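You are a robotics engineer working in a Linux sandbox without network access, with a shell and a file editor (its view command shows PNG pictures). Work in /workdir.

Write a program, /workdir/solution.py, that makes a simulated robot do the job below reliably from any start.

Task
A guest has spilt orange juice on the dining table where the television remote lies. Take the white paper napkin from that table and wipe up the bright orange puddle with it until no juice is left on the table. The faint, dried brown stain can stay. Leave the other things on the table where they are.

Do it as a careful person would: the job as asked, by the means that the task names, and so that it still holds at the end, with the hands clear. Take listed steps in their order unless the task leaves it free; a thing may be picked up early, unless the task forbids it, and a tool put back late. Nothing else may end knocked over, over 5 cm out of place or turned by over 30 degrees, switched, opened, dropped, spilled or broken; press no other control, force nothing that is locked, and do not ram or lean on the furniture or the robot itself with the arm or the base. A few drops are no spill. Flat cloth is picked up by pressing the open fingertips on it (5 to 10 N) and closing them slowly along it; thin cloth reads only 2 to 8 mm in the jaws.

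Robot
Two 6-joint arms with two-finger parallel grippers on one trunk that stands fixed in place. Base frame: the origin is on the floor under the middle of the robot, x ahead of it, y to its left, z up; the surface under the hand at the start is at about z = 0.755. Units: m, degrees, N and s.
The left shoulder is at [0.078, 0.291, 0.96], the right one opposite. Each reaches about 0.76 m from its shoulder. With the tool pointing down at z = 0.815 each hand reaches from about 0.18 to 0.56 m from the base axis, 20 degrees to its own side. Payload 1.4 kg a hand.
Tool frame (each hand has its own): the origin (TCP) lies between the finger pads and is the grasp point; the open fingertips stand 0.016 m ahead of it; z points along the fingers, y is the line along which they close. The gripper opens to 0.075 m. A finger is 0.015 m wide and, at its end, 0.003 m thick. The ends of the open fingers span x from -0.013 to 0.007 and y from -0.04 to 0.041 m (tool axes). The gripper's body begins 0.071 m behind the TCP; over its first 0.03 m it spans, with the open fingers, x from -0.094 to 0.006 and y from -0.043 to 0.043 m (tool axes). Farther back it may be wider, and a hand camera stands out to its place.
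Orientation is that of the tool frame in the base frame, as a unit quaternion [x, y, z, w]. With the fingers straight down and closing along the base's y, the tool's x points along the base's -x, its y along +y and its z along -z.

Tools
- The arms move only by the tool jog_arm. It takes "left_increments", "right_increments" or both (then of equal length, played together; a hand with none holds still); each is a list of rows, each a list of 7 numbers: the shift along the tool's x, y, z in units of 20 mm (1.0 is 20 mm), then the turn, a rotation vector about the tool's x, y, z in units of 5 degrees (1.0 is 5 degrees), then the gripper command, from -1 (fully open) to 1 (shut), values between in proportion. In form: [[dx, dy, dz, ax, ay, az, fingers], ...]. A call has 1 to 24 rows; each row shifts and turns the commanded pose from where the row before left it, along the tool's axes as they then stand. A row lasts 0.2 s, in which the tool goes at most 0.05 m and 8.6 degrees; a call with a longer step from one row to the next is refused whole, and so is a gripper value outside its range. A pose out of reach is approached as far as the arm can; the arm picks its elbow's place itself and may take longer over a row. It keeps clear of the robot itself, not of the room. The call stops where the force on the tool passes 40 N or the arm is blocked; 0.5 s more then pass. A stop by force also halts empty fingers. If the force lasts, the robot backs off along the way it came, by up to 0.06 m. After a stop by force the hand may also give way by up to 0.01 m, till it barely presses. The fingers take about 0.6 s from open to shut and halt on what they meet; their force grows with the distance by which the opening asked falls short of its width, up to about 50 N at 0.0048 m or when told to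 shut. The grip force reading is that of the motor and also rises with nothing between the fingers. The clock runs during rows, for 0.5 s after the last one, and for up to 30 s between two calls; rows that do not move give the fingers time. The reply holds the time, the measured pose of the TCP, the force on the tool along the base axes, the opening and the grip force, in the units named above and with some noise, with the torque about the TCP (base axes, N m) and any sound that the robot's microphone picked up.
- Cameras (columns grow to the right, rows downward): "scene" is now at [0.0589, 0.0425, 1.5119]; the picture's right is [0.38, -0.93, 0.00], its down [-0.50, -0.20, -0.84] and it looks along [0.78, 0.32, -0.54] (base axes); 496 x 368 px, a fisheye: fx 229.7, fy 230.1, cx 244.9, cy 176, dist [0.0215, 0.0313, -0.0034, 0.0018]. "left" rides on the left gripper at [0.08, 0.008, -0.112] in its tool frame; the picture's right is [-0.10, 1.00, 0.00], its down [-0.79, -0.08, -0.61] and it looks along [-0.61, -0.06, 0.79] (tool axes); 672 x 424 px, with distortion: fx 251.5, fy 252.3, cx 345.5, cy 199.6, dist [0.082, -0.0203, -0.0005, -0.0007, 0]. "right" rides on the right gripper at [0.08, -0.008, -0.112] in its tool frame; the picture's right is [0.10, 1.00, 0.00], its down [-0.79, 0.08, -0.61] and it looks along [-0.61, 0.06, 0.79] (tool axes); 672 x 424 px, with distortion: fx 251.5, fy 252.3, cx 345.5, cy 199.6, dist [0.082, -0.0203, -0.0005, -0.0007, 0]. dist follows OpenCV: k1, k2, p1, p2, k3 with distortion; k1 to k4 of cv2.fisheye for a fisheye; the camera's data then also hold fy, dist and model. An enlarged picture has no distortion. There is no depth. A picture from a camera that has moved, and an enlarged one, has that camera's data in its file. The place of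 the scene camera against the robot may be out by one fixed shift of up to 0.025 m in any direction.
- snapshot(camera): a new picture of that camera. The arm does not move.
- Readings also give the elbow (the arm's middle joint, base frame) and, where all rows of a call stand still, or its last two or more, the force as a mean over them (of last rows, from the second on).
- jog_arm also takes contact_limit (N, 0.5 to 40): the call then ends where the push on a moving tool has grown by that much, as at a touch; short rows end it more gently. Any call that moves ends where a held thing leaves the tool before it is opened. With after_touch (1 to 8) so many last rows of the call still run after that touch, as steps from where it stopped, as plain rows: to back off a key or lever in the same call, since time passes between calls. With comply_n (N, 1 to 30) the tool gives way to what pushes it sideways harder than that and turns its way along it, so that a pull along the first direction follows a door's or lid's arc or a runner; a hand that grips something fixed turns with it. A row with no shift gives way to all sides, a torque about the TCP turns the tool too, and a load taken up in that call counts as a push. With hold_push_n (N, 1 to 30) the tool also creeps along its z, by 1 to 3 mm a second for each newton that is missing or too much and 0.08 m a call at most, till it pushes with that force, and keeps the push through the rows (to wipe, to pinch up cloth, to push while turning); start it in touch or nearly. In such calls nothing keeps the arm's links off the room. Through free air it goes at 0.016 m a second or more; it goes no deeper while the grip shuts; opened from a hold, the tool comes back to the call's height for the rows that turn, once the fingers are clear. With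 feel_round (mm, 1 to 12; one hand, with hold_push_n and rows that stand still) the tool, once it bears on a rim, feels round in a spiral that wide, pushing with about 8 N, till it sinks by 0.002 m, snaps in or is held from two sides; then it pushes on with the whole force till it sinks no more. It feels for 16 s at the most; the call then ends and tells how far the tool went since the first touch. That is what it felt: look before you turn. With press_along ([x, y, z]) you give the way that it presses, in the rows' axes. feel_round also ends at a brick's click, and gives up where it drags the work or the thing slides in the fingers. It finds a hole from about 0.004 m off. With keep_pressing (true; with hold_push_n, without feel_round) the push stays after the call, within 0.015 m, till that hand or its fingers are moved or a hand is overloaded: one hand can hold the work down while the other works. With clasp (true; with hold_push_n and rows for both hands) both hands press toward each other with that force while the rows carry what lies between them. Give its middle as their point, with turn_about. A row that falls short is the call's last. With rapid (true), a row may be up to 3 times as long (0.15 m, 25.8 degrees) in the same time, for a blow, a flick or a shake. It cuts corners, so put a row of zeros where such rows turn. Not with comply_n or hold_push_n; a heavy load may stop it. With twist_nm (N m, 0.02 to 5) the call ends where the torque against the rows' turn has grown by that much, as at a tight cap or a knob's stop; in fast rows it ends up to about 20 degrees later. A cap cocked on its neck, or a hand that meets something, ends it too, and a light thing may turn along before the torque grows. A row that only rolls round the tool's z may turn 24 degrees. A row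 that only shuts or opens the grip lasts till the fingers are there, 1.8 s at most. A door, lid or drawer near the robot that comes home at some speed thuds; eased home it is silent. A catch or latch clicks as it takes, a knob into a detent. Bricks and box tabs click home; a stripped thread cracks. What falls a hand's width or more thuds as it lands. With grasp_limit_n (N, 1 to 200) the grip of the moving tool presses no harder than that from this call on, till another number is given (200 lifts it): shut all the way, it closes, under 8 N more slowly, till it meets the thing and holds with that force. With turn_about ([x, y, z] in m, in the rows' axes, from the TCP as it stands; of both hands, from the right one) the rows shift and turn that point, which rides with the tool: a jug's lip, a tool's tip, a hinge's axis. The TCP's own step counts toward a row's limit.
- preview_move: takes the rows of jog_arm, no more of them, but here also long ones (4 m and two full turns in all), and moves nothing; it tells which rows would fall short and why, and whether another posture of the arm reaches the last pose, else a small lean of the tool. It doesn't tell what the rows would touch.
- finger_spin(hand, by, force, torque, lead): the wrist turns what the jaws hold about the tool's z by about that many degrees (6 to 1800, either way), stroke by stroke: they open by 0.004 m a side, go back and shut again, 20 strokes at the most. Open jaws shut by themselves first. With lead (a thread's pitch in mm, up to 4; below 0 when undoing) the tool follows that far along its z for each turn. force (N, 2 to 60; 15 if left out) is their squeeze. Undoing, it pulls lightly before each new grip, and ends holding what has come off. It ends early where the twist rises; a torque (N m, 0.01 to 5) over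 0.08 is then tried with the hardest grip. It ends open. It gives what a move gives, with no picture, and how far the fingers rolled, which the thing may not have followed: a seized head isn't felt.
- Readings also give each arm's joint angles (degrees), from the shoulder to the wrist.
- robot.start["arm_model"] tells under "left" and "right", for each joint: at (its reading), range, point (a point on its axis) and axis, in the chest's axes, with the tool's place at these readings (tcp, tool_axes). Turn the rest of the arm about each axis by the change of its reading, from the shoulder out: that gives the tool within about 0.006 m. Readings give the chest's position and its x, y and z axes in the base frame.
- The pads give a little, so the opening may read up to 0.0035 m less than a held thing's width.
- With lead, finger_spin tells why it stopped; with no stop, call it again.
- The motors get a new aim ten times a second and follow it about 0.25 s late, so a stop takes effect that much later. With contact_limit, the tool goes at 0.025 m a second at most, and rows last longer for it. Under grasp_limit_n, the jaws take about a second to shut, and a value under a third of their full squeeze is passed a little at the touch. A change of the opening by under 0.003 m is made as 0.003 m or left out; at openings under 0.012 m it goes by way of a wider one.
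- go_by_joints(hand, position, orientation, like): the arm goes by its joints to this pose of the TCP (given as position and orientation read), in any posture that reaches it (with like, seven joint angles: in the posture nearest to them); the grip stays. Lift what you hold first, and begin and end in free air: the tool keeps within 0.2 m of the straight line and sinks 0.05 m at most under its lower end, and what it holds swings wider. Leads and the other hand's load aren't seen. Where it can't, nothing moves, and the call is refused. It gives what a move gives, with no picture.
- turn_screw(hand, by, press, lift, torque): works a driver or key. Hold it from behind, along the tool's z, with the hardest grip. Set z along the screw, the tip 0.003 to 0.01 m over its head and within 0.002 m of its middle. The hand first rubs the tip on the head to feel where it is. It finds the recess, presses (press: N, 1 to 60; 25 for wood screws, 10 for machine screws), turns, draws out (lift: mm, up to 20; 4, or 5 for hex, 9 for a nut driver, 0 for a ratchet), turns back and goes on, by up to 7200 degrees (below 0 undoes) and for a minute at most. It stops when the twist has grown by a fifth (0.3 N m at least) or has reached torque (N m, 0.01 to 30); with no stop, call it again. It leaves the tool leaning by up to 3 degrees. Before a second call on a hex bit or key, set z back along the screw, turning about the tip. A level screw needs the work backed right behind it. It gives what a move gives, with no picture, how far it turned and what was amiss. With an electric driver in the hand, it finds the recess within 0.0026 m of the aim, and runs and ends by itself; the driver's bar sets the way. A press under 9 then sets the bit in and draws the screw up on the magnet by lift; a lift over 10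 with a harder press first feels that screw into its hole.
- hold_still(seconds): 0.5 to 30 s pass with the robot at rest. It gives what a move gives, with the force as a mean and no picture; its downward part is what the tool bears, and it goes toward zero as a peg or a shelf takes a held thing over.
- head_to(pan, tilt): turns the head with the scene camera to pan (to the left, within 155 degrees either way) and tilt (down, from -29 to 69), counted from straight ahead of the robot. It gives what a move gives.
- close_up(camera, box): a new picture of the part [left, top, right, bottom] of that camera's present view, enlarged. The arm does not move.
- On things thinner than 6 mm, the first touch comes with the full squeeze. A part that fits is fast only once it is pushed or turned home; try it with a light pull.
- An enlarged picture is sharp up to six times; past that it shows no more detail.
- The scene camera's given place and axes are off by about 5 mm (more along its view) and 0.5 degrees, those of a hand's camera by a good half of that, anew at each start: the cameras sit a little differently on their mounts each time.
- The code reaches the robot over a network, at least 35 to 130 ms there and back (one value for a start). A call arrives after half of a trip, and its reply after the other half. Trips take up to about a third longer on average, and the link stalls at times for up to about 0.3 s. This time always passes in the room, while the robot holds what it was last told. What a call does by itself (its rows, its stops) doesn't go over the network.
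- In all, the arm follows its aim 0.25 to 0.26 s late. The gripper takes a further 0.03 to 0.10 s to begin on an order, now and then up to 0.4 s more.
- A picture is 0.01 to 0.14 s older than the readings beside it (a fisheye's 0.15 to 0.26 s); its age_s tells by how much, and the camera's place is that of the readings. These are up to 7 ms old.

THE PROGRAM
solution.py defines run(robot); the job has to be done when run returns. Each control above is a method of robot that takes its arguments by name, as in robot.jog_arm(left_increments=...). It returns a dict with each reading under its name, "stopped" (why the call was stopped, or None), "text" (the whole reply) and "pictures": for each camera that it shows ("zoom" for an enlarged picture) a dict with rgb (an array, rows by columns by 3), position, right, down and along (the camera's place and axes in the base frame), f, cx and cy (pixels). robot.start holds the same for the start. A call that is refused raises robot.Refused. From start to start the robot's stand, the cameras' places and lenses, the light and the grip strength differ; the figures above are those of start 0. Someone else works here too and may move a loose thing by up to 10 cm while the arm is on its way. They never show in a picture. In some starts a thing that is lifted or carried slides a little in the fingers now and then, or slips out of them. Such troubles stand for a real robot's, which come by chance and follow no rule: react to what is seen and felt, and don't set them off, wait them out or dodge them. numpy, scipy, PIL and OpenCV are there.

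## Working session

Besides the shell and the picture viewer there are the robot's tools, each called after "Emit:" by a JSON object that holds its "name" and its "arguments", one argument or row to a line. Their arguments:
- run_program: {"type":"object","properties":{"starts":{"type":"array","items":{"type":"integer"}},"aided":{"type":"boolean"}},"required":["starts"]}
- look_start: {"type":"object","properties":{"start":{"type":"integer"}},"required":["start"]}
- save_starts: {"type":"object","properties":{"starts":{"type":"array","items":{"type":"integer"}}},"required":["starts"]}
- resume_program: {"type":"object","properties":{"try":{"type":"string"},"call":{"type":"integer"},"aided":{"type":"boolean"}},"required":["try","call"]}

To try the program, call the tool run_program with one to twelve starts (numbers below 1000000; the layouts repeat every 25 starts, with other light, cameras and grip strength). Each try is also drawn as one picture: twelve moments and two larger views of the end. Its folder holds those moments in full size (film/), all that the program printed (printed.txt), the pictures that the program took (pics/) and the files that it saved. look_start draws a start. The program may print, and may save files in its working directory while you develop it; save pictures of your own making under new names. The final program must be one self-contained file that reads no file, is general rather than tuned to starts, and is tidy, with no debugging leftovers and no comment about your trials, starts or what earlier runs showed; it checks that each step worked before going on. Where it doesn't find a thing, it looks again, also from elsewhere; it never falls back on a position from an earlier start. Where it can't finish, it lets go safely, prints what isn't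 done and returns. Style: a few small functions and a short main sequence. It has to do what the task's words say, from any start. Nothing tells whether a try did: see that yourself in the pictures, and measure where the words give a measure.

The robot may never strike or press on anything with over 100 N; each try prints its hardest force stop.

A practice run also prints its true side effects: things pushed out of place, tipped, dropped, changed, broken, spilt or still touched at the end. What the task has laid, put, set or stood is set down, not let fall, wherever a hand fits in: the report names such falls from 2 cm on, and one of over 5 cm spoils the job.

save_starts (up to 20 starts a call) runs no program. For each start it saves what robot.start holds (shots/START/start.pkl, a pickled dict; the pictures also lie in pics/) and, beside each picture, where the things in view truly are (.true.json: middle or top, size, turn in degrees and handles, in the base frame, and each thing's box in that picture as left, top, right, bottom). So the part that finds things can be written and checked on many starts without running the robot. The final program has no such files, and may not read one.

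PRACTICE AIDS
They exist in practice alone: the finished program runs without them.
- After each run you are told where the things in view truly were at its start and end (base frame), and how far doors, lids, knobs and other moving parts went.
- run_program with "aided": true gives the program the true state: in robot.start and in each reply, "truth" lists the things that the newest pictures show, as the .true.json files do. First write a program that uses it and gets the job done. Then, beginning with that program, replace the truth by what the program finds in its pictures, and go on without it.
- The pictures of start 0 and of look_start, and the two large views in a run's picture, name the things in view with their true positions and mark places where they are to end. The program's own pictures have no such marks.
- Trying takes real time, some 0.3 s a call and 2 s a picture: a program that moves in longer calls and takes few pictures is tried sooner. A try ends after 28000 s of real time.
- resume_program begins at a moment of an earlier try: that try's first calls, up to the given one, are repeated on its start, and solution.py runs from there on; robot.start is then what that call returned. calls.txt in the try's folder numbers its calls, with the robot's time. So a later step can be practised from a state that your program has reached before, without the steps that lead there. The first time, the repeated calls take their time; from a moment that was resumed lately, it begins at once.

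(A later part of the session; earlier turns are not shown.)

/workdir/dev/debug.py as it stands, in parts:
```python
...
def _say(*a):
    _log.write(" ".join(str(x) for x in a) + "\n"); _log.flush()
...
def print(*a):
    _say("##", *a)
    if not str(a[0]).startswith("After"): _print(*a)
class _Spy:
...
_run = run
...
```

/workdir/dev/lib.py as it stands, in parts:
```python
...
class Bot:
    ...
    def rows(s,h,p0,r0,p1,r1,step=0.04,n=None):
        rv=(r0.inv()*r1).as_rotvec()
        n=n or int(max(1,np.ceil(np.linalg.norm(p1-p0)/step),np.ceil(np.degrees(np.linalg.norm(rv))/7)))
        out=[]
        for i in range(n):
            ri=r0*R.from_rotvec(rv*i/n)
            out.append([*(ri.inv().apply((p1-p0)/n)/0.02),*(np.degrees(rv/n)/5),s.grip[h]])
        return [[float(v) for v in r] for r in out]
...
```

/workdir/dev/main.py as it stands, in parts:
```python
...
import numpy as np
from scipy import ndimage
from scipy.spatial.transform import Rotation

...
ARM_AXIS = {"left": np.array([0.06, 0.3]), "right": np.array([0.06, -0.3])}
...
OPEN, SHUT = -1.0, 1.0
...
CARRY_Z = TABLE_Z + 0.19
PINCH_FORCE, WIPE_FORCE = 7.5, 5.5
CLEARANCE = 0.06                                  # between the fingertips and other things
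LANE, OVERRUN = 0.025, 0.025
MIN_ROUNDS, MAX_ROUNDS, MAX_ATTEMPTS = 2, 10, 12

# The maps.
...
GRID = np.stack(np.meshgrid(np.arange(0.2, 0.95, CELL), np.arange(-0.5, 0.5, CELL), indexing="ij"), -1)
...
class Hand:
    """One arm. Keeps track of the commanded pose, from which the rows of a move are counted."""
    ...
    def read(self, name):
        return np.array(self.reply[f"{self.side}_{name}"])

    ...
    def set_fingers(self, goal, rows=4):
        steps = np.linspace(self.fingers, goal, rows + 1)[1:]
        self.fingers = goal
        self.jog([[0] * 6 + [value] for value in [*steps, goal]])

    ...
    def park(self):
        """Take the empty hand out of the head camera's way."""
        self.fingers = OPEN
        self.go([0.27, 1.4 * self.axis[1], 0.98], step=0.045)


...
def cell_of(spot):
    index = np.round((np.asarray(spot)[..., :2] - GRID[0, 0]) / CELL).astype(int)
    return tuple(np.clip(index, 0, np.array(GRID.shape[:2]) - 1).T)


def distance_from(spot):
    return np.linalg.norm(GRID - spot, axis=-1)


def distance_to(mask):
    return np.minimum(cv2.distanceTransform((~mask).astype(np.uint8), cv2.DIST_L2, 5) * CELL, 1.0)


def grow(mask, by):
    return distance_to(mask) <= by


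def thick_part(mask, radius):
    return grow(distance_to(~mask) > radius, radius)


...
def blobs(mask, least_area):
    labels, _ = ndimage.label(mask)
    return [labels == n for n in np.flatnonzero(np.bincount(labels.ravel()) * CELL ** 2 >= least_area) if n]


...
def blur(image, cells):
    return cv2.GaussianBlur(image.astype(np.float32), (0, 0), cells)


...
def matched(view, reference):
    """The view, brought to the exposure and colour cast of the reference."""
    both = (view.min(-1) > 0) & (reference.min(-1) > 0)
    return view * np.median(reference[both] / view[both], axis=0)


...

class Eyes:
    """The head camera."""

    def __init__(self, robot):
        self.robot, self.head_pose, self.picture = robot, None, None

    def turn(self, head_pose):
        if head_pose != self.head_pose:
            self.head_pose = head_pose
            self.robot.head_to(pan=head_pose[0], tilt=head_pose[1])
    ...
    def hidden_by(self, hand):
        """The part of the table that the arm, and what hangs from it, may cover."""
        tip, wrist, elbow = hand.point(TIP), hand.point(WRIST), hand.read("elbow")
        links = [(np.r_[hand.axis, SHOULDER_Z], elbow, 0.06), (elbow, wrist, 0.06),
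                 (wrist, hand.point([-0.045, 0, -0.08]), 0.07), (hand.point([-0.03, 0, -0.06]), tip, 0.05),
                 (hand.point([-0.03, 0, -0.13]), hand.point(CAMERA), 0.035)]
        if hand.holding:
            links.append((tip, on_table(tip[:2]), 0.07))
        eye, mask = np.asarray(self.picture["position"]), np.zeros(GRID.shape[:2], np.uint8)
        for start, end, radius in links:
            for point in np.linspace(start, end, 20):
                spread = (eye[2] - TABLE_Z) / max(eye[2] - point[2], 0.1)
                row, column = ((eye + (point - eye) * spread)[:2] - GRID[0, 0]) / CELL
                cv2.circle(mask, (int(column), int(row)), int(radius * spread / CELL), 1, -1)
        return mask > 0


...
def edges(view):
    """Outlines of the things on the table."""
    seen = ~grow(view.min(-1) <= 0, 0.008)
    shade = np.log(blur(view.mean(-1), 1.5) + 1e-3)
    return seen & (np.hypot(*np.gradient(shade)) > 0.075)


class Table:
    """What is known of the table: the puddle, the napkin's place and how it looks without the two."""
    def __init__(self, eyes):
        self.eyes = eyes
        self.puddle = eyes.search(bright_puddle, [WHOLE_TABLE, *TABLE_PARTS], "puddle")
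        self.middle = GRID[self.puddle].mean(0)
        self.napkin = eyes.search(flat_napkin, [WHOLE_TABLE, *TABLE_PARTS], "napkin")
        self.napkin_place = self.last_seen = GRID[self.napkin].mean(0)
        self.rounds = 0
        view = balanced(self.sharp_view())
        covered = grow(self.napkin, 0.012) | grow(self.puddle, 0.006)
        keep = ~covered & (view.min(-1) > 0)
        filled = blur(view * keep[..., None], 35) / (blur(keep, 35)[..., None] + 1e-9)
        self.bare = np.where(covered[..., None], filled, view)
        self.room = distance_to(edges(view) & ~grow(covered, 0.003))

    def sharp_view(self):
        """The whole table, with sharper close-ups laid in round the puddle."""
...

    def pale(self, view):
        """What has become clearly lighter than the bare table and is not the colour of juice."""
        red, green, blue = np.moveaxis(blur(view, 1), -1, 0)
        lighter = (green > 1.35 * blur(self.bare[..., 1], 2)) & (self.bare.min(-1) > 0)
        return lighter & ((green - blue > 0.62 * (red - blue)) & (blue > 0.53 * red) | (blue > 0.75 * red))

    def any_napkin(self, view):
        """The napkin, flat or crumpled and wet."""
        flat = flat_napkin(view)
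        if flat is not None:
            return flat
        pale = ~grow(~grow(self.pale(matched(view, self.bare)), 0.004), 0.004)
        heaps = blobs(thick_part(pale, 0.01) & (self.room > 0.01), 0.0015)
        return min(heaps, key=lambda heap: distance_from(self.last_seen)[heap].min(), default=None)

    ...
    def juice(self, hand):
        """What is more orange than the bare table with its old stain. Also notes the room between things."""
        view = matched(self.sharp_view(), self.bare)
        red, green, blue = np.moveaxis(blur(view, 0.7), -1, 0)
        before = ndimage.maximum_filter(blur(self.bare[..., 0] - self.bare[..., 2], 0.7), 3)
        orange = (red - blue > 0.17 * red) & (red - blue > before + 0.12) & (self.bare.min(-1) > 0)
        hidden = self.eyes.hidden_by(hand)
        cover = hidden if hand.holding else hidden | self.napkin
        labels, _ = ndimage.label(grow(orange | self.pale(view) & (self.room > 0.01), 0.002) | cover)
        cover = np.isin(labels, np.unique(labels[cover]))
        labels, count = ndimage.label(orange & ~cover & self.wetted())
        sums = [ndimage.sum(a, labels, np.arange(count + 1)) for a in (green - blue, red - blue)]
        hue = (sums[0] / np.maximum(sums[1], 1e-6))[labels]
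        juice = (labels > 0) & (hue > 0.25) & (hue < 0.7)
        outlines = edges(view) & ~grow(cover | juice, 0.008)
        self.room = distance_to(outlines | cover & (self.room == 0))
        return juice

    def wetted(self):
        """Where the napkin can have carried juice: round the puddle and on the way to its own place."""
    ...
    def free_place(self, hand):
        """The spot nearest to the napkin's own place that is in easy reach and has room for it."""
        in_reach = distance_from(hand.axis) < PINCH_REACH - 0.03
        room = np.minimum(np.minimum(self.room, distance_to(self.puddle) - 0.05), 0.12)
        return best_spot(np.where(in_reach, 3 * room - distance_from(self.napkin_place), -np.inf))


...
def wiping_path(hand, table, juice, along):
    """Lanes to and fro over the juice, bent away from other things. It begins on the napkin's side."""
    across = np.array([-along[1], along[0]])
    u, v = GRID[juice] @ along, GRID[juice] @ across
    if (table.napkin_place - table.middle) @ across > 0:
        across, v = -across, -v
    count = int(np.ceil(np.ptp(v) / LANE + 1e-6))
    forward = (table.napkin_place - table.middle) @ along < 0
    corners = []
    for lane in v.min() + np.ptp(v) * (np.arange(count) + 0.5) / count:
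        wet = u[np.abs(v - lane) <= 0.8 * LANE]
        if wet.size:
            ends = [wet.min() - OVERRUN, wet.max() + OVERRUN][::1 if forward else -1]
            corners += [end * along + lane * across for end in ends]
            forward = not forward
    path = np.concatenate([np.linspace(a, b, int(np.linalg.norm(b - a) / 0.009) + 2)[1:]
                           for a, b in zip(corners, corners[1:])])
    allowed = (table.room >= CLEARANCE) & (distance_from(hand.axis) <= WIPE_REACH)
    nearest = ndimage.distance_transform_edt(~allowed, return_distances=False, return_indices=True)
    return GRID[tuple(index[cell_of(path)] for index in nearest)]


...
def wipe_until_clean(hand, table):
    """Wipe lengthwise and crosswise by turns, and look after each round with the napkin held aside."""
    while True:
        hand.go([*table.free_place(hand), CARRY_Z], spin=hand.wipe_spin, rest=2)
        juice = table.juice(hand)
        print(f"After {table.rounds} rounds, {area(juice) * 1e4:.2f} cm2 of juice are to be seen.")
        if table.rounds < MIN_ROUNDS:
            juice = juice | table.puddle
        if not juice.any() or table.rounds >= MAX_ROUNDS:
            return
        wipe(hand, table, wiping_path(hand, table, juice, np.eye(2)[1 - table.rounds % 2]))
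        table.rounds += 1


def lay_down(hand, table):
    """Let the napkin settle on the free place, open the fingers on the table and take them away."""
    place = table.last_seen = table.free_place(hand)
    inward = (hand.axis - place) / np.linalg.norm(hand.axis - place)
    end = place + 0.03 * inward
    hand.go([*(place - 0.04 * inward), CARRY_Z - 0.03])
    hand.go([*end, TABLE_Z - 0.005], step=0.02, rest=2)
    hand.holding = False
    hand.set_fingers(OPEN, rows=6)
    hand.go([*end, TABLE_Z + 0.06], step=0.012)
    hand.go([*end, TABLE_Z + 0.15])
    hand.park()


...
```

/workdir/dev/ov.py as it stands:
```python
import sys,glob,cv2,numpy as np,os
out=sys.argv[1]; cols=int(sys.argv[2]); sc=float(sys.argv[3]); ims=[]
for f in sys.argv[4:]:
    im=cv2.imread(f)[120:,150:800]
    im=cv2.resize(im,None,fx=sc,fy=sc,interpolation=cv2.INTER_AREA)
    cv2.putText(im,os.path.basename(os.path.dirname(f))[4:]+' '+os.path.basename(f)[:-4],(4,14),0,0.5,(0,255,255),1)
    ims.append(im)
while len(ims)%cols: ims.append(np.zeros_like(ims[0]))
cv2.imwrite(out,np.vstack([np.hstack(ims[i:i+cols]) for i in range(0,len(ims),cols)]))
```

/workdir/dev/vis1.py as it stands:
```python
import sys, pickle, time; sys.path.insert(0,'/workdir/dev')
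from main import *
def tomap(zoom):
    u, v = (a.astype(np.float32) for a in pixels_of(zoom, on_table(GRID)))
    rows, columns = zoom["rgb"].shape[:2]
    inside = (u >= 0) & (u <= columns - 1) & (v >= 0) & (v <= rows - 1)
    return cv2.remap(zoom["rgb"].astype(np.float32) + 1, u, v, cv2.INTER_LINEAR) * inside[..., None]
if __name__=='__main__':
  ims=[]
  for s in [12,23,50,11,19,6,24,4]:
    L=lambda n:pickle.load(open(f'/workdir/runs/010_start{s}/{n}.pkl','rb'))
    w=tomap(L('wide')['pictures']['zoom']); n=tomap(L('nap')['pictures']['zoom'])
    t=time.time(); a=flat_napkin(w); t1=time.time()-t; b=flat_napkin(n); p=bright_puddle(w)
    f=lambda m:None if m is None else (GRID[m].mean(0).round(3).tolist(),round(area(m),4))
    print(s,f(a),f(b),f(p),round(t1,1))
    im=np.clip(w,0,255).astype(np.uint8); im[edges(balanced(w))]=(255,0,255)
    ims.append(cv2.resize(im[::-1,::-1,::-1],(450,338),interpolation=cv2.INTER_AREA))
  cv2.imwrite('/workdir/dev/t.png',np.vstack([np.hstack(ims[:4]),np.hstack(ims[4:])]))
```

View /workdir/dev/t.png

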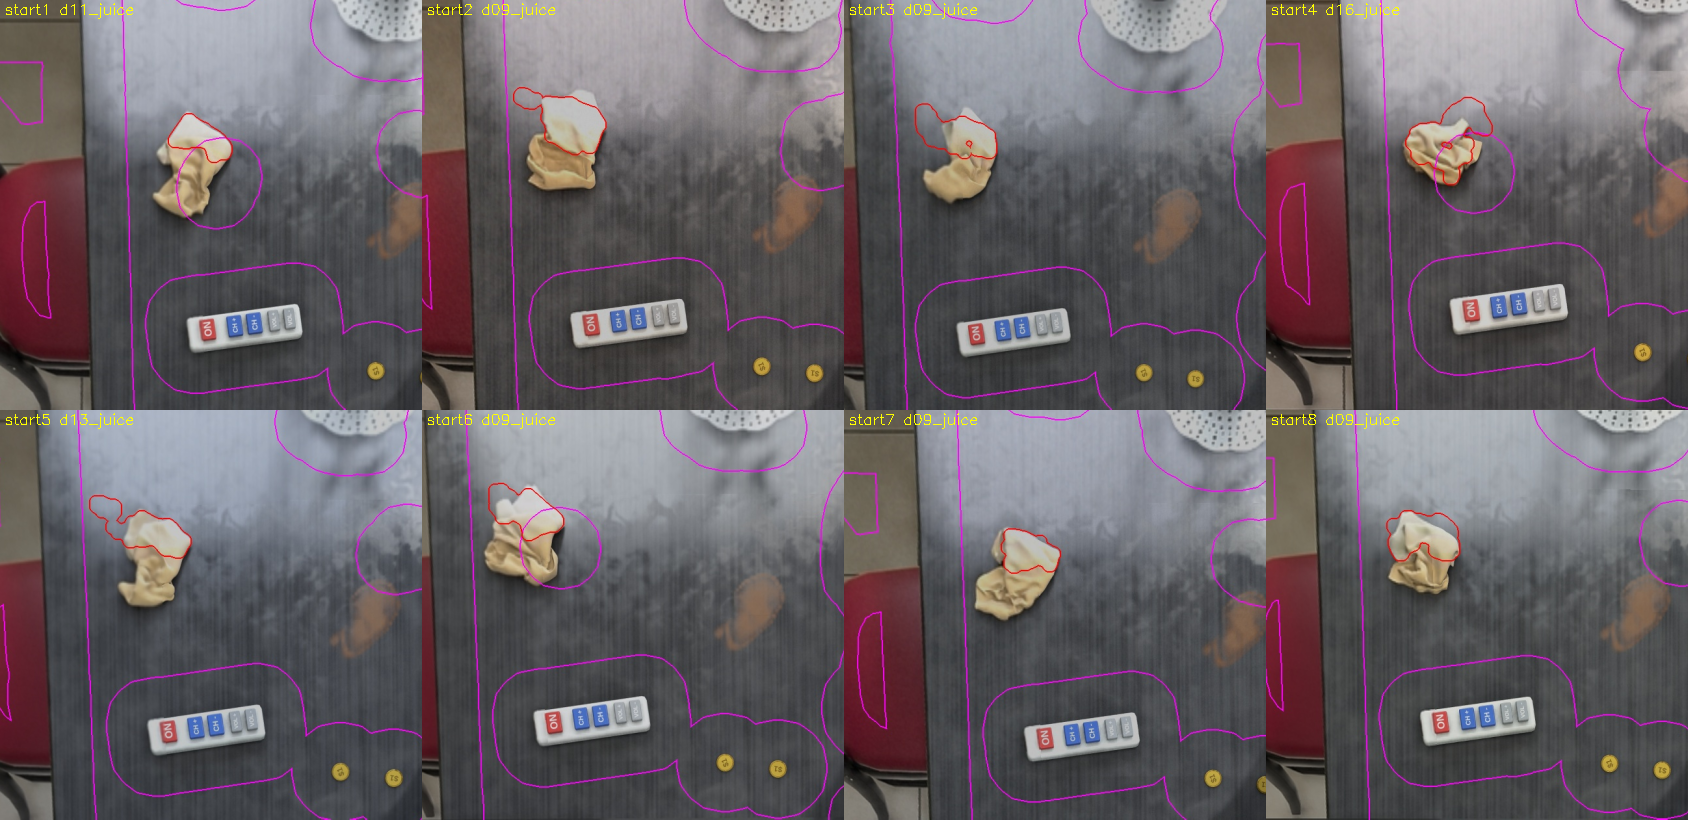

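```bash
cd /workdir && ls runs/012_start4 | tr '\n' ' '; python3 dev/ov.py dev/t.png 4 0.62 runs/012_start4/d{05,07,09,11}_path.jpg runs/012_start6/d{04,06}_path.jpg runs/012_start5/d{06,08}_path.jpg; sed -n 1,30p runs/012_start4/log.txt | cut -c1-140
```

```text
calls.txt d01_napkin.jpg d02_napkin.jpg d03_moved0.jpg d04_juice.jpg d05_path.jpg d06_juice.jpg d07_path.jpg d08_juice.jpg d09_path.jpg d10_juice.jpg d11_path.jpg d12_juice.jpg d13_path.jpg d14_juice.jpg d15_napkin.jpg d16_juice.jpg film film.png log.txt pics printed.txt solution.py 1 t=2.2 l n=8 tip=[0.2635 0.4202 0.9778] lean=14 F=[2.4, -0.3, 0.5] mF= gap=0.0749 
2 t=3.9 r n=6 tip=[ 0.2678 -0.417   0.9785] lean=15 F=[0.9, 0.4, 0.7] mF= gap=0.0749 
13 t=8.7 l n=1 tip=[0.2638 0.4207 0.9779] lean=14 F=[-0.1, -0.8, -0.3] mF=-0.7 gap=0.0749 
napkin [0.685 0.043] 0.043365
15 t=13.3 l n=19 tip=[0.6836 0.0482 0.7955] lean=41 F=[-7.3, 1.3, 1.9] mF= gap=0.0 
16 t=14.9 l n=5 tip=[0.6887 0.0457 0.7495] lean=42 F=[-5.3, 1.9, 3.2] mF= gap=0.0 
17 t=16.1 l n=3 tip=[0.6886 0.0455 0.7496] lean=42 F=[-6.1, 2.4, 3.0] mF=2.67 gap=0.0 
18 t=16.8 l n=1 tip=[0.6934 0.044  0.749 ] lean=44 F=[-7.6, 2.8, 3.8] mF= gap=0.0 
19 t=18.0 l n=3 tip=[0.6934 0.044  0.7491] lean=44 F=[-7.1, 2.8, 3.9] mF=3.86 gap=0.0 
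20 t=18.7 l n=1 tip=[0.6972 0.043  0.7493] lean=45 F=[3.9, -1.4, 2.1] mF= gap=0.0 
21 t=19.9 l n=3 tip=[0.697  0.043  0.7488] lean=45 F=[-2.7, 1.4, 3.8] mF=3.78 gap=0.0 
22 t=20.6 l n=1 tip=[0.6991 0.0423 0.7485] lean=46 F=[-5.9, 1.5, 5.7] mF= gap=0.0 
23 t=21.8 l n=3 tip=[0.6991 0.0422 0.7486] lean=46 F=[-5.3, 1.9, 4.7] mF=4.83 gap=0.0 
24 t=22.5 l n=1 tip=[0.6991 0.0423 0.7486] lean=46 F=[-3.7, 2.0, 4.4] mF= gap=0.0 
25 t=23.7 l n=3 tip=[0.6992 0.0422 0.7486] lean=46 F=[-3.3, 1.3, 4.5] mF=4.66 gap=0.0 
26 t=26.4 l n=11 tip=[0.6135 0.0703 0.7502] lean=24 F=[7.3, -1.9, 3.3] mF= gap=0.0 
27 t=28.0 l n=5 tip=[0.5733 0.0865 0.8618] lean=17 F=[-5.1, 1.8, -2.6] mF= gap=0.0 
## Trying again: the napkin had to be drawn nearer first.
28 t=28.8 l n=1 tip=[0.5734 0.0866 0.8621] lean=17 F=[0.1, 0.3, -2.0] mF=-2.04 gap=0.0 
29 t=31.5 l n=11 tip=[0.2753 0.4229 0.9844] lean=16 F=[3.2, 0.6, -0.3] mF= gap=0.0749 
napkin [0.578 0.075] 0.042845
31 t=35.7 l n=17 tip=[0.5826 0.0771 0.8051] lean=25 F=[-7.8, 3.9, 0.5] mF= gap=0.0749 
level0 0.0
33 t=37.5 l n=4 tip=[0.5815 0.0763 0.7612] lean=25 F=[-9.6, 2.1, 1.7] mF= gap=0.0749 
34 t=38.6 l n=3 tip=[0.5818 0.0762 0.7614] lean=25 F=[-3.3, 1.7, 1.1] mF=0.82 gap=0.0749 
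35 t=39.6 l n=2 tip=[0.5901 0.0734 0.7577] lean=26 F=[-7.8, 2.9, 4.8] mF= gap=0.0749 
36 t=40.7 l n=3 tip=[0.5901 0.0733 0.7578] lean=26 F=[-6.4, 1.3, 4.9] mF=4.12 gap=0.0749 
37 t=41.5 l n=1 tip=[0.5941 0.0716 0.7574] lean=27 F=[-6.1, 1.9, 4.1] mF= gap=0.0749 
38 t=42.6 l n=3 tip=[0.5941 0.0716 0.7574] lean=27 F=[-6.2, 2.7, 4.7] mF=4.76 gap=0.0749 
39 t=43.4 l n=1 tip=[0.5955 0.0716 0.7574] lean=27 F=[-3.1, 1.6, 5.9] mF= gap=0.0749 
```

View /workdir/dev/t.png

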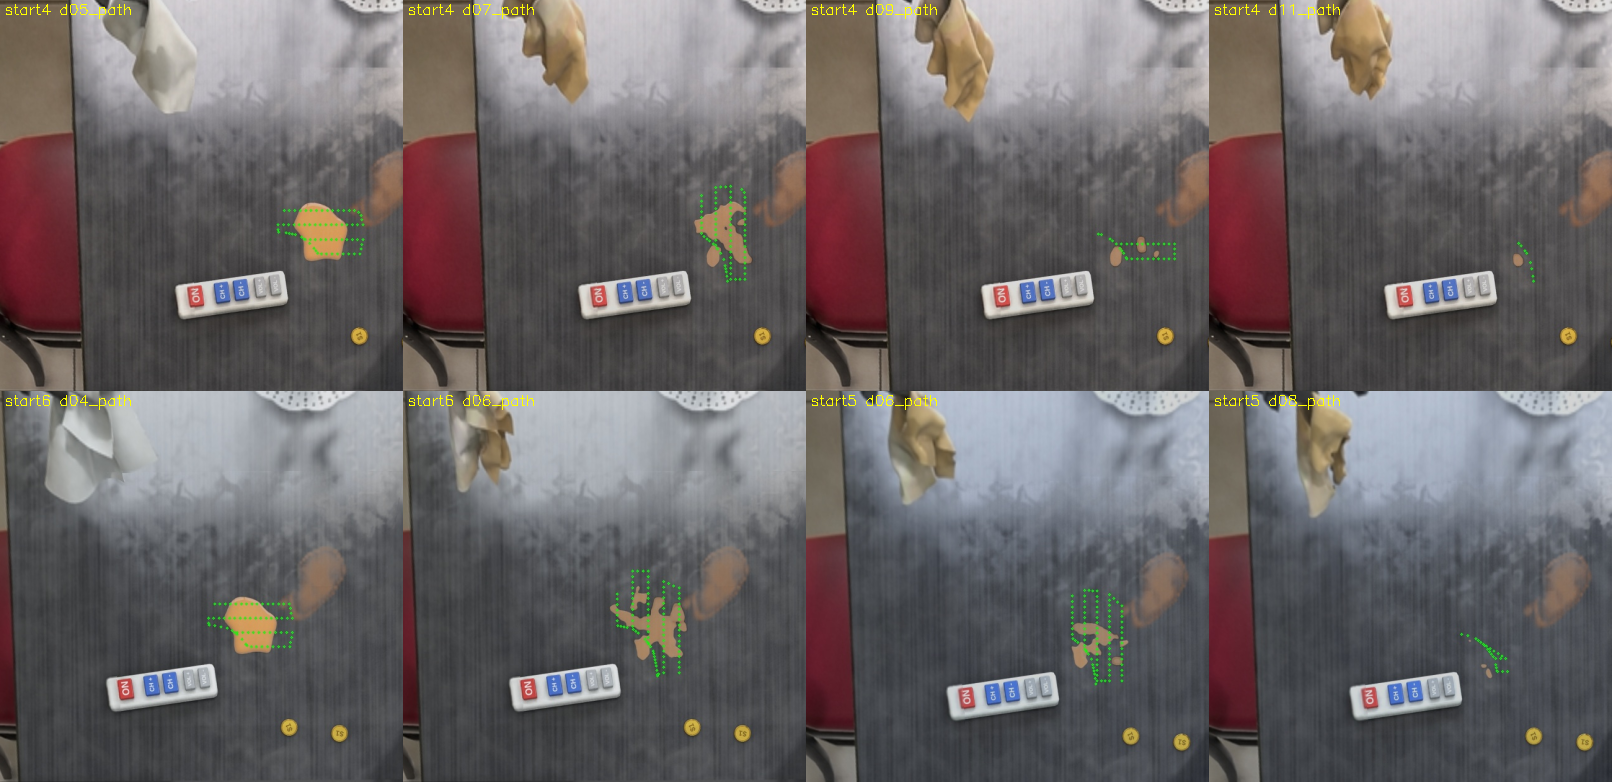

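```bash
cd /workdir && ls runs/012_start6/pics | tr '\n' ' ' | cut -c1-900; echo; cat runs/012_start6/pics/$(ls runs/012_start6/pics | grep zoom.json | head -1); echo; sed -n 1,20p runs/012_start6/calls.txt | cut -c1-150
```

```text
000_left.json 000_left.png 000_right.json 000_right.png 000_scene.json 000_scene.png 006_scene.json 006_scene.png 007_zoom.json 007_zoom.png 008_zoom.json 008_zoom.png 009_zoom.json 009_zoom.png 010_zoom.json 010_zoom.png 011_zoom.json 011_zoom.png 012_zoom.json 012_zoom.png 013_zoom.json 013_zoom.png 015_zoom.json 015_zoom.png 018_zoom.json 018_zoom.png 047_zoom.json 047_zoom.png 048_zoom.json 048_zoom.png 049_zoom.json 049_zoom.png 050_zoom.json 050_zoom.png 051_zoom.json 051_zoom.png 066_zoom.json 066_zoom.png 067_zoom.json 067_zoom.png 068_zoom.json 068_zoom.png 069_zoom.json 069_zoom.png 070_zoom.json 070_zoom.png 088_zoom.json 088_zoom.png 089_zoom.json 089_zoom.png 091_zoom.json 091_zoom.png 092_zoom.json 092_zoom.png 093_zoom.json 093_zoom.png 103_zoom.json 103_zoom.png 104_zoom.json 104_zoom.png 105_zoom.json 105_zoom.png 106_zoom.json 106_zoom.png 107_zoom.json 107_zoom.png 108

{"position": [0.0381, -0.0001, 1.4678], "right": [-0.0012, -1.0, 0.0], "down": [-0.8477, 0.001, -0.5305], "along": [0.5305, -0.0007, -0.8477], "f": 441.4, "cx": 248.7, "cy": 243.2, "age_s": 0.22}
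1 1.6 s jog_arm
2 3.5 s jog_arm
3 4.8 s head_to
4 5.8 s hold_still
5 5.9 s snapshot
6 6.0 s close_up
7 6.2 s close_up
8 6.5 s close_up
9 6.6 s close_up
10 6.7 s close_up
11 6.9 s close_up
12 7.1 s close_up
13 8.4 s jog_arm
14 8.4 s close_up
15 12.3 s jog_arm
16 12.4 s close_up
17 14.1 s jog_arm
18 15.3 s jog_arm
19 16.0 s jog_arm
20 16.8 s jog_arm
```

```bash
cd /workdir && cat > dev/replay.py <<'E'
"""Replays a run's zoom pictures to the vision code."""
import sys, glob, json; sys.path.insert(0,'/workdir/dev')
from main import *
import main
from vis1 import tomap
def zooms(run):
    out=[]
    for f in sorted(glob.glob(f'/workdir/runs/{run}/pics/*_zoom.json')):
        z=json.load(open(f)); z['rgb']=cv2.imread(f[:-4]+'png')[...,::-1]; z['name']=f[-13:-10]; out.append(z)
    return out
class RE(Eyes):
    def __init__(s,run): s.z=zooms(run); s.i=0; s.picture=s.z[0]
    def turn(s,p): pass
    def look(s,*a): s.i+=1; return tomap(s.z[s.i-1])
RUNS=['011_start0']+[f'012_start{i}' for i in range(1,9)]
E
cat > dev/vis3.py <<'E'
from replay import *
ims=[]
for run in RUNS[1:]:
    e=RE(run); t=Table(e)
    e.i=len(e.z)-5; v=matched(t.sharp_view(),t.bare)
    d=blur((v[...,0]-v[...,2])-(t.bare[...,0]-t.bare[...,2]),1.0)
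    r,c=cell_of(t.middle)
    im=np.clip(128+d*1000,0,255).astype(np.uint8)[r-150:r+150,c-200:c+200][::-1,::-1]
    ims.append(im)
    # colours
    nap=thick_part((d>0.15)&(distance_from(t.napkin_place)<0.16),0.005)
    R,G,B=np.moveaxis(blur(v,1),-1,0); hue=(G-B)/np.maximum(R-B,1e-3)
    P=lambda a,m:np.percentile(a[m],[5,50,95]).round(2).tolist()
    print(run,'napkin hue',P(hue,nap),'B/R',P(B/R,nap),'G',P(G,nap))
    e.i=[i for i,z in enumerate(e.z) if int(z['name'])>35][0]+5
    if run.endswith('4'): e.i=[i for i,z in enumerate(e.z) if int(z['name'])>55][0]+5
    v=matched(t.sharp_view(),t.bare); R,G,B=np.moveaxis(blur(v,1),-1,0); hue=(G-B)/np.maximum(R-B,1e-3)
    d=(R-B)-(t.bare[...,0]-t.bare[...,2])
    film=distance_to(~((d>0.3)&(distance_from(t.middle)<0.1)))>0.003
    if film.any(): print('      film hue',P(hue,film),'B/R',P(B/R,film),'G',P(G,film))
    e.i=2; v=matched(t.sharp_view(),t.bare); R,G,B=np.moveaxis(blur(v,1),-1,0); hue=(G-B)/np.maximum(R-B,1e-3); film=distance_to(~t.puddle)>0.004
    print('      pudd hue',P(hue,film),'B/R',P(B/R,film),'G',P(G,film))
cv2.imwrite('/workdir/dev/t.png',np.vstack([np.hstack(ims[:4]),np.hstack(ims[4:])]))
E
cd dev && python3 vis3.py
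```

```text
012_start1 napkin hue [0.53, 0.6, 0.71] B/R [0.57, 0.68, 0.94] G [1.11, 2.31, 2.87]
      film hue [0.46, 0.47, 0.49] B/R [0.58, 0.6, 0.62] G [1.47, 1.53, 1.59]
      pudd hue [0.49, 0.5, 0.51] B/R [0.39, 0.41, 0.44] G [1.71, 1.79, 1.83]
012_start2 napkin hue [0.57, 0.63, 1.26] B/R [0.54, 0.64, 0.91] G [1.07, 2.0, 2.67]
      film hue [0.47, 0.48, 0.49] B/R [0.58, 0.61, 0.62] G [1.62, 1.71, 1.78]
      pudd hue [0.53, 0.6, 0.62] B/R [0.44, 0.46, 0.47] G [1.92, 2.03, 2.08]
012_start3 napkin hue [0.53, 0.63, 0.81] B/R [0.58, 0.68, 0.96] G [1.24, 2.31, 2.73]
      film hue [0.47, 0.48, 0.49] B/R [0.55, 0.59, 0.62] G [1.62, 1.67, 1.71]
      pudd hue [0.5, 0.51, 0.52] B/R [0.4, 0.42, 0.44] G [1.86, 1.95, 1.99]
012_start4 napkin hue [0.56, 0.66, 1.3] B/R [0.54, 0.71, 0.93] G [0.77, 2.08, 2.77]
      film hue [0.47, 0.48, 0.48] B/R [0.57, 0.59, 0.63] G [1.67, 1.74, 1.79]
      pudd hue [0.51, 0.55, 0.58] B/R [0.43, 0.44, 0.46] G [1.92, 2.02, 2.06]
012_start5 napkin hue [0.54, 0.62, 0.71] B/R [0.58, 0.71, 0.9] G [1.17, 2.35, 2.76]
      film hue [0.47, 0.47, 0.48] B/R [0.54, 0.6, 0.62] G [1.68, 1.75, 1.82]
      pudd hue [0.5, 0.52, 0.53] B/R [0.43, 0.44, 0.46] G [1.93, 2.04, 2.08]
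012_start6 napkin hue [0.54, 0.61, 0.73] B/R [0.56, 0.69, 0.95] G [1.25, 2.34, 2.92]
      film hue [0.47, 0.47, 0.48] B/R [0.56, 0.58, 0.61] G [1.69, 1.74, 1.8]
      pudd hue [0.5, 0.52, 0.53] B/R [0.41, 0.42, 0.44] G [1.94, 2.05, 2.09]
012_start7 napkin hue [0.53, 0.62, 0.78] B/R [0.57, 0.69, 0.93] G [1.16, 2.27, 2.64]
      film hue [0.46, 0.47, 0.48] B/R [0.59, 0.61, 0.63] G [1.64, 1.69, 1.72]
      pudd hue [0.5, 0.53, 0.56] B/R [0.42, 0.43, 0.45] G [1.9, 2.0, 2.04]
012_start8 napkin hue [0.55, 0.62, 0.75] B/R [0.56, 0.71, 0.91] G [1.15, 2.15, 2.8]
      film hue [0.47, 0.48, 0.48] B/R [0.58, 0.59, 0.62] G [1.66, 1.71, 1.76]
      pudd hue [0.5, 0.52, 0.53] B/R [0.41, 0.42, 0.45] G [1.9, 2.01, 2.04]/workdir/dev/vis3.py:14: RuntimeWarning: invalid value encountered in divide
  print(run,'napkin hue',P(hue,nap),'B/R',P(B/R,nap),'G',P(G,nap))
/workdir/dev/vis3.py:20: RuntimeWarning: invalid value encountered in divide
  if film.any(): print('      film hue',P(hue,film),'B/R',P(B/R,film),'G',P(G,film))
/workdir/dev/vis3.py:22: RuntimeWarning: invalid value encountered in divide
  print('      pudd hue',P(hue,film),'B/R',P(B/R,film),'G',P(G,film))
```

View /workdir/dev/t.png

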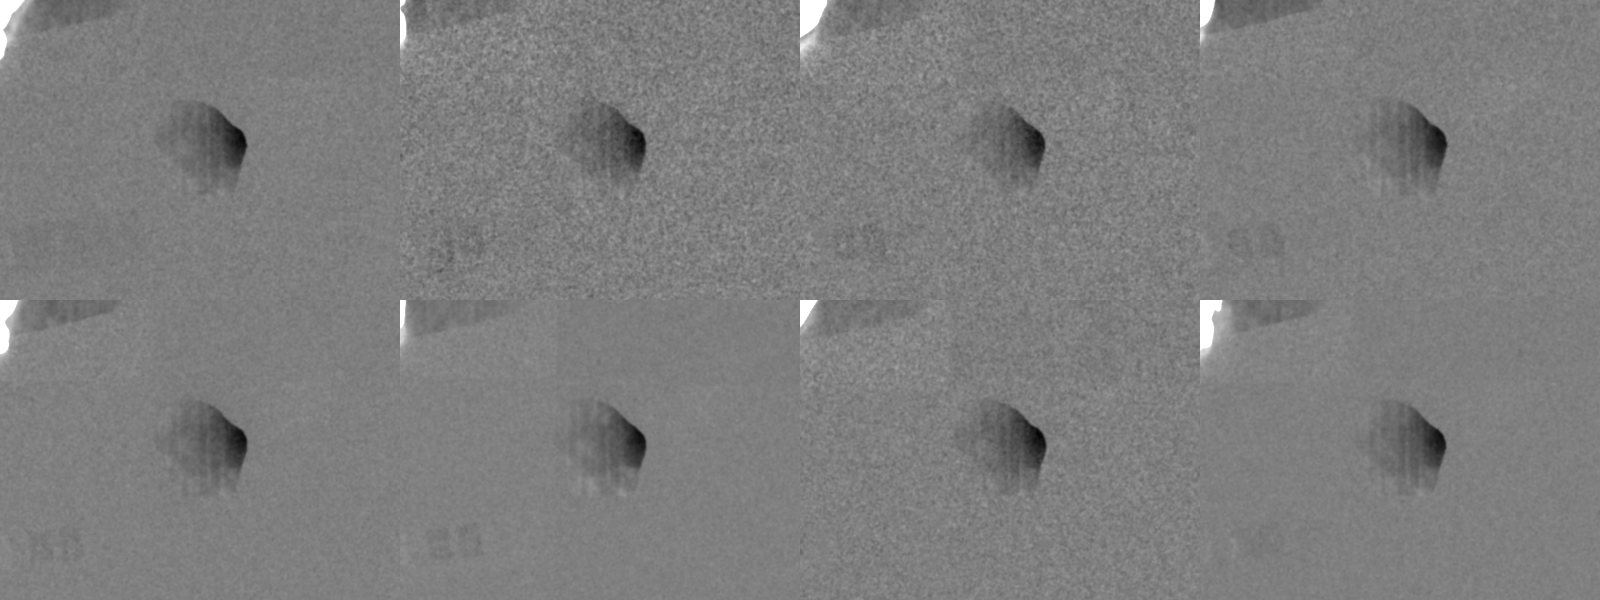

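```bash
cd /workdir && grep -h -o "gap=0.00[0-9]*" runs/01[12]_*/log.txt | sort | uniq -c; cat > dev/vis4.py <<'E'
from replay import *
import warnings; warnings.simplefilter('ignore')
ims=[]
for run in RUNS[1:]:
    e=RE(run); t=Table(e)
    e.i=2; v0=matched(t.sharp_view(),t.bare); w=np.median(v0[t.napkin],0)
    e.i=len(e.z)-6; v=matched(e.look(),t.bare)
    R,G,B=np.moveaxis(blur(v,1),-1,0)
    r,c=cell_of(t.napkin_place); cut=lambda a:a[r-170:r+150,c-170:c+170][::-1,::-1]
    print(run,w.round(2),(w[2]/w[0]).round(2))
    a=np.clip(cut(G/w[1])*255,0,255); b=np.clip(128+(cut(B/R)-w[2]/w[0])*800,0,255); d=np.clip(128+np.log(cut(G/blur(t.bare[...,1],2)))*250,0,255)
    ims.append(cv2.resize(np.nan_to_num(np.vstack([a,b,d])).astype(np.uint8),None,fx=.6,fy=.6,interpolation=cv2.INTER_AREA))
cv2.imwrite('/workdir/dev/t.png',np.hstack(ims))
E
cd dev && python3 vis4.py
```

```text
     37 gap=0.0017
     10 gap=0.0018
    107 gap=0.0019
     56 gap=0.002
     29 gap=0.0021
     40 gap=0.0022
     81 gap=0.0023
012_start1 [3.08 3.03 2.98] 0.97
012_start2 [2.68 2.79 2.82] 1.05
012_start3 [2.88 2.83 2.77] 0.96
012_start4 [3.   3.1  3.11] 1.04
012_start5 [3.04 2.91 2.74] 0.9
012_start6 [3.14 3.09 3.04] 0.97
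012_start7 [2.78 2.7  2.62] 0.94
012_start8 [3.06 2.99 2.93] 0.95
```

View /workdir/dev/t.png

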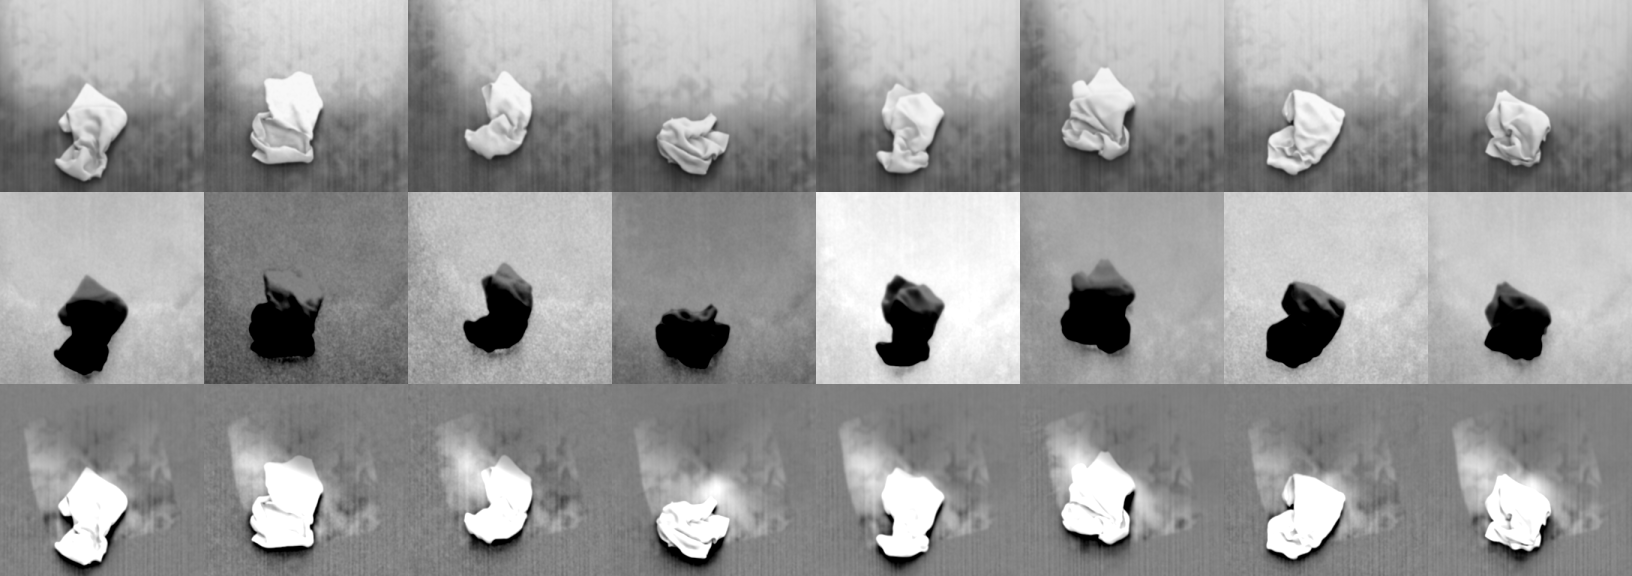

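```bash
cd /workdir && python3 - <<'E'
s=open('dev/main.py').read()
s=s.replace('''from scipy import ndimage
''','''from scipy import interpolate, ndimage
''')
s=s.replace('''class Eyes:
''','''def filled_in(view, gaps):
    """The view with its gaps filled from their rims."""
    rim = grow(gaps, 0.002) & ~gaps
    filled = view.copy()
    filled[gaps] = interpolate.griddata(GRID[rim], blur(view, 1.5)[rim], GRID[gaps], fill_value=1.0)
    return filled


class Eyes:
''')
s=s.replace('''        covered = grow(self.napkin, 0.012) | grow(self.puddle, 0.006)
        keep = ~covered & (view.min(-1) > 0)
        filled = blur(view * keep[..., None], 35) / (blur(keep, 35)[..., None] + 1e-9)
        self.bare = np.where(covered[..., None], filled, view)
''','''        covered = grow(self.napkin, 0.012) | grow(self.puddle, 0.008)
        self.white = np.median(view[self.napkin, 1])
        self.bare = filled_in(view, covered)
''')
a=s.index('    def pale(self, view):'); b=s.index('    def any_napkin')
s=s[:a]+'''    def paper(self, view):
        """What has turned white or pale yellow; juice on the table is redder or deeper in colour."""
        red, green, blue = np.moveaxis(blur(view, 1), -1, 0)
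        bare_red, bare_green, bare_blue = np.moveaxis(blur(self.bare, 2), -1, 0)
        dry = (green > np.maximum((bare_green + self.white) / 2, 1.2 * bare_green)) & (blue > 0.75 * red)
        soaked = ((red - blue > np.maximum(bare_red - bare_blue + 0.2, 0.15 * red))
                  & (green - blue > 0.52 * (red - blue)) & (blue > 0.52 * red))
        return (dry | soaked) & (self.bare.min(-1) > 0)

'''+s[b:]
s=s.replace('''        pale = ~grow(~grow(self.pale(matched(view, self.bare)), 0.004), 0.004)
        heaps = blobs(thick_part(pale, 0.01) & (self.room > 0.01), 0.0015)
''','''        paper = ~grow(~grow(thick_part(self.paper(matched(view, self.bare)), 0.002), 0.006), 0.006)
        heaps = blobs(thick_part(ndimage.binary_fill_holes(paper), 0.01) & (self.room > 0.005), 0.0015)
''')
s=s.replace('self.pale(','self.paper(')
open('dev/main.py','w').write(s)
d=open('dev/debug.py').read().replace('self.pale(','self.paper('); open('dev/debug.py','w').write(d)
E
cat > dev/vis4.py <<'E'
from replay import *
import warnings; warnings.simplefilter('ignore')
ims=[]
for run in RUNS[1:]:
    e=RE(run); t=Table(e)
    e.i=len(e.z)-6; v0=e.look(); v=matched(v0,t.bare); m=t.any_napkin(v0)
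    R,G,B=np.moveaxis(blur(v,1),-1,0)
    r,c=cell_of(t.napkin_place); cut=lambda a:a[r-170:r+150,c-170:c+170][::-1,::-1]
    a=np.clip(v*80,0,255); a[grow(m,0.002)&~m]=(255,0,0); d=np.clip(128+np.log(cut(G/blur(t.bare[...,1],2)))*250,0,255)
    ims.append(cv2.resize(np.nan_to_num(np.vstack([cut(a)[...,::-1],np.dstack([d]*3)])).astype(np.uint8),None,fx=.6,fy=.6,interpolation=cv2.INTER_AREA))
cv2.imwrite('/workdir/dev/t.png',np.hstack(ims))
E
cd dev && time python3 vis4.py
```

```text
real	0m14.568s
user	0m15.287s
sys	0m0.492s
```

View /workdir/dev/t.png

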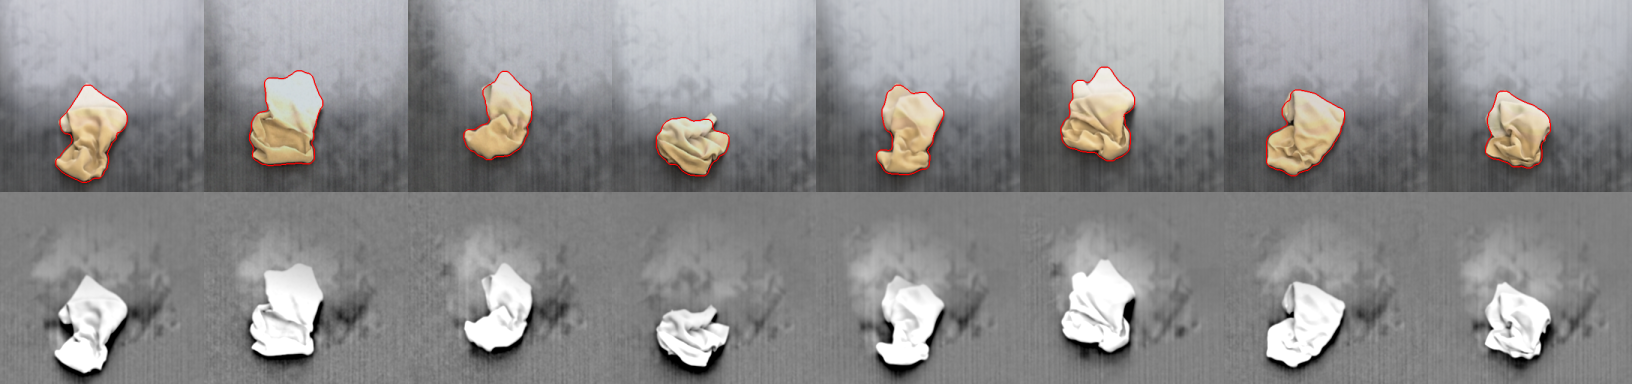

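```bash
cd /workdir && python3 - <<'E'
s=open('dev/main.py').read()
def rep(a,b):
    global s
    assert s.count(a)==1,(a,s.count(a)); s=s.replace(a,b)
rep('''CLEARANCE = 0.06                                  # between the fingertips and other things
LANE, OVERRUN = 0.025, 0.025
MIN_ROUNDS, MAX_ROUNDS, MAX_ATTEMPTS = 2, 10, 12
''','''CLEARANCE, LEAST_CLEARANCE = 0.06, 0.035          # between the fingertips and other things
LANE, OVERRUN = 0.025, 0.025
FULL_ROUNDS, MAX_ROUNDS, MAX_ATTEMPTS = 3, 12, 12
''')
rep('''        self.rounds = 0
''','''        self.wet, self.rounds = self.puddle, 0
''')
rep('''        outlines = edges(view) & ~grow(cover | juice, 0.008)
        self.room = distance_to(outlines | cover & (self.room == 0))
        return juice

    def wetted(self):''','''        if hand.holding:
            self.room = distance_to(edges(view) & ~grow(cover | juice, 0.008) | cover & (self.room == 0))
        self.wet = self.wet | juice
        return juice

    def splash_range(self):''')
rep('self.wetted()','self.splash_range()')
rep('''    allowed = (table.room >= CLEARANCE) &''','''    clearance = max(CLEARANCE - 0.009 * max(table.rounds + 1 - FULL_ROUNDS, 0), LEAST_CLEARANCE)
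    allowed = (table.room >= clearance) &''')
rep('''        if table.rounds < MIN_ROUNDS:
            juice = juice | table.puddle
        if not juice.any() or table.rounds >= MAX_ROUNDS:
            return
''','''        if table.rounds < FULL_ROUNDS:
            juice = table.wet
        elif juice.any() and table.rounds < MAX_ROUNDS:
            juice = grow(juice, 0.012)
        else:
            return
''')
rep('hand.set_fingers(OPEN, rows=6)','hand.set_fingers(OPEN, rows=3)')
open('dev/main.py','w').write(s)
E
cat > dev/mkslip.py <<'E'
"""solution.py = main + debug + a forced opening of the fingers at a chosen moment per start."""
import sys,pickle
src=open('/workdir/dev/main.py').read(); L=src.split('\n')
def ln(t):
    r=[i+1 for i,l in enumerate(L) if t in l]; assert len(r)==1,(t,r); return r[0]
PH={'A':(ln('TABLE_Z + 0.08], roll=hand.level'),1,0.8),'B':(ln('table.free_place(hand), CARRY_Z'),1,0.9),'C':(ln('TABLE_Z + 0.015], spin'),1,0.0),
    'D':(ln('for spot in path]'),2,0.9),'E':(ln('CARRY_Z - 0.04'),1,0.8),'F':(ln('table.free_place(hand), CARRY_Z'),3,0.3),'G':(ln('CARRY_Z - 0.04'),2,0.8),'R':None}
plan={}
for a in sys.argv[1:]:
    st,p=a.split(':'); plan[tuple(pickle.load(open(f'/workdir/shots/{st}/start.pkl','rb'))['left_position'][:2])]=PH[p]
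extra='''
import sys as _sys
_PLAN=%r
class _Slip:
    def __init__(s,r):
        s._r=r; s.start=r.start; s.Refused=r.Refused; s.seen=0; s.lost=False
        k=min(_PLAN,key=lambda k:np.linalg.norm(np.array(k)-r.start['left_position'][:2])); s.plan=_PLAN[k]
        if s.plan is None: ARM_AXIS.pop('left'); h=Hand(r,'right'); ARM_AXIS['left']=np.array([0.06,0.3]); Hand(r,'left').park(); ARM_AXIS.pop('left')
    def __getattr__(s,n): return getattr(s._r,n)
    def jog_arm(s,**kw):
        (k,rows),=kw.items(); f=_sys._getframe(); lines=[]
        while f:
            if f.f_code.co_name in('take_napkin','wipe','wipe_until_clean'): lines.append(f.f_lineno)
            f=f.f_back
        first=0
        if s.plan and s.plan[0] in lines:
            s.seen+=1
            if s.seen==s.plan[1]: s.lost=True; first=int(s.plan[2]*(len(rows)-1)); _say('## FORCED OPEN')
        if rows[-1][6]<0: s.lost=False
        if s.lost:
            for w in rows[first:]: w[6]=0.3
        o=s._r.jog_arm(**{k:rows})
        if s.lost: o=dict(o); o[k[:-10]+'finger_gap']=0.0
        return o
def run(robot):
    _run(_Spy(_Slip(robot)))
'''%plan
open('/workdir/solution.py','w').write(src+open('/workdir/dev/debug.py').read()+extra)
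E
python3 dev/mkslip.py 0:D && python3 dev/fake.py && python3 dev/mkslip.py 9:A 10:B 11:C 12:D 13:E 14:F
```

```text
Trying again: the napkin slipped out of the fingers.
Not done: the juice may not all be wiped up, as some juice is still on the table.FAKE ok 539.7999999999904
```

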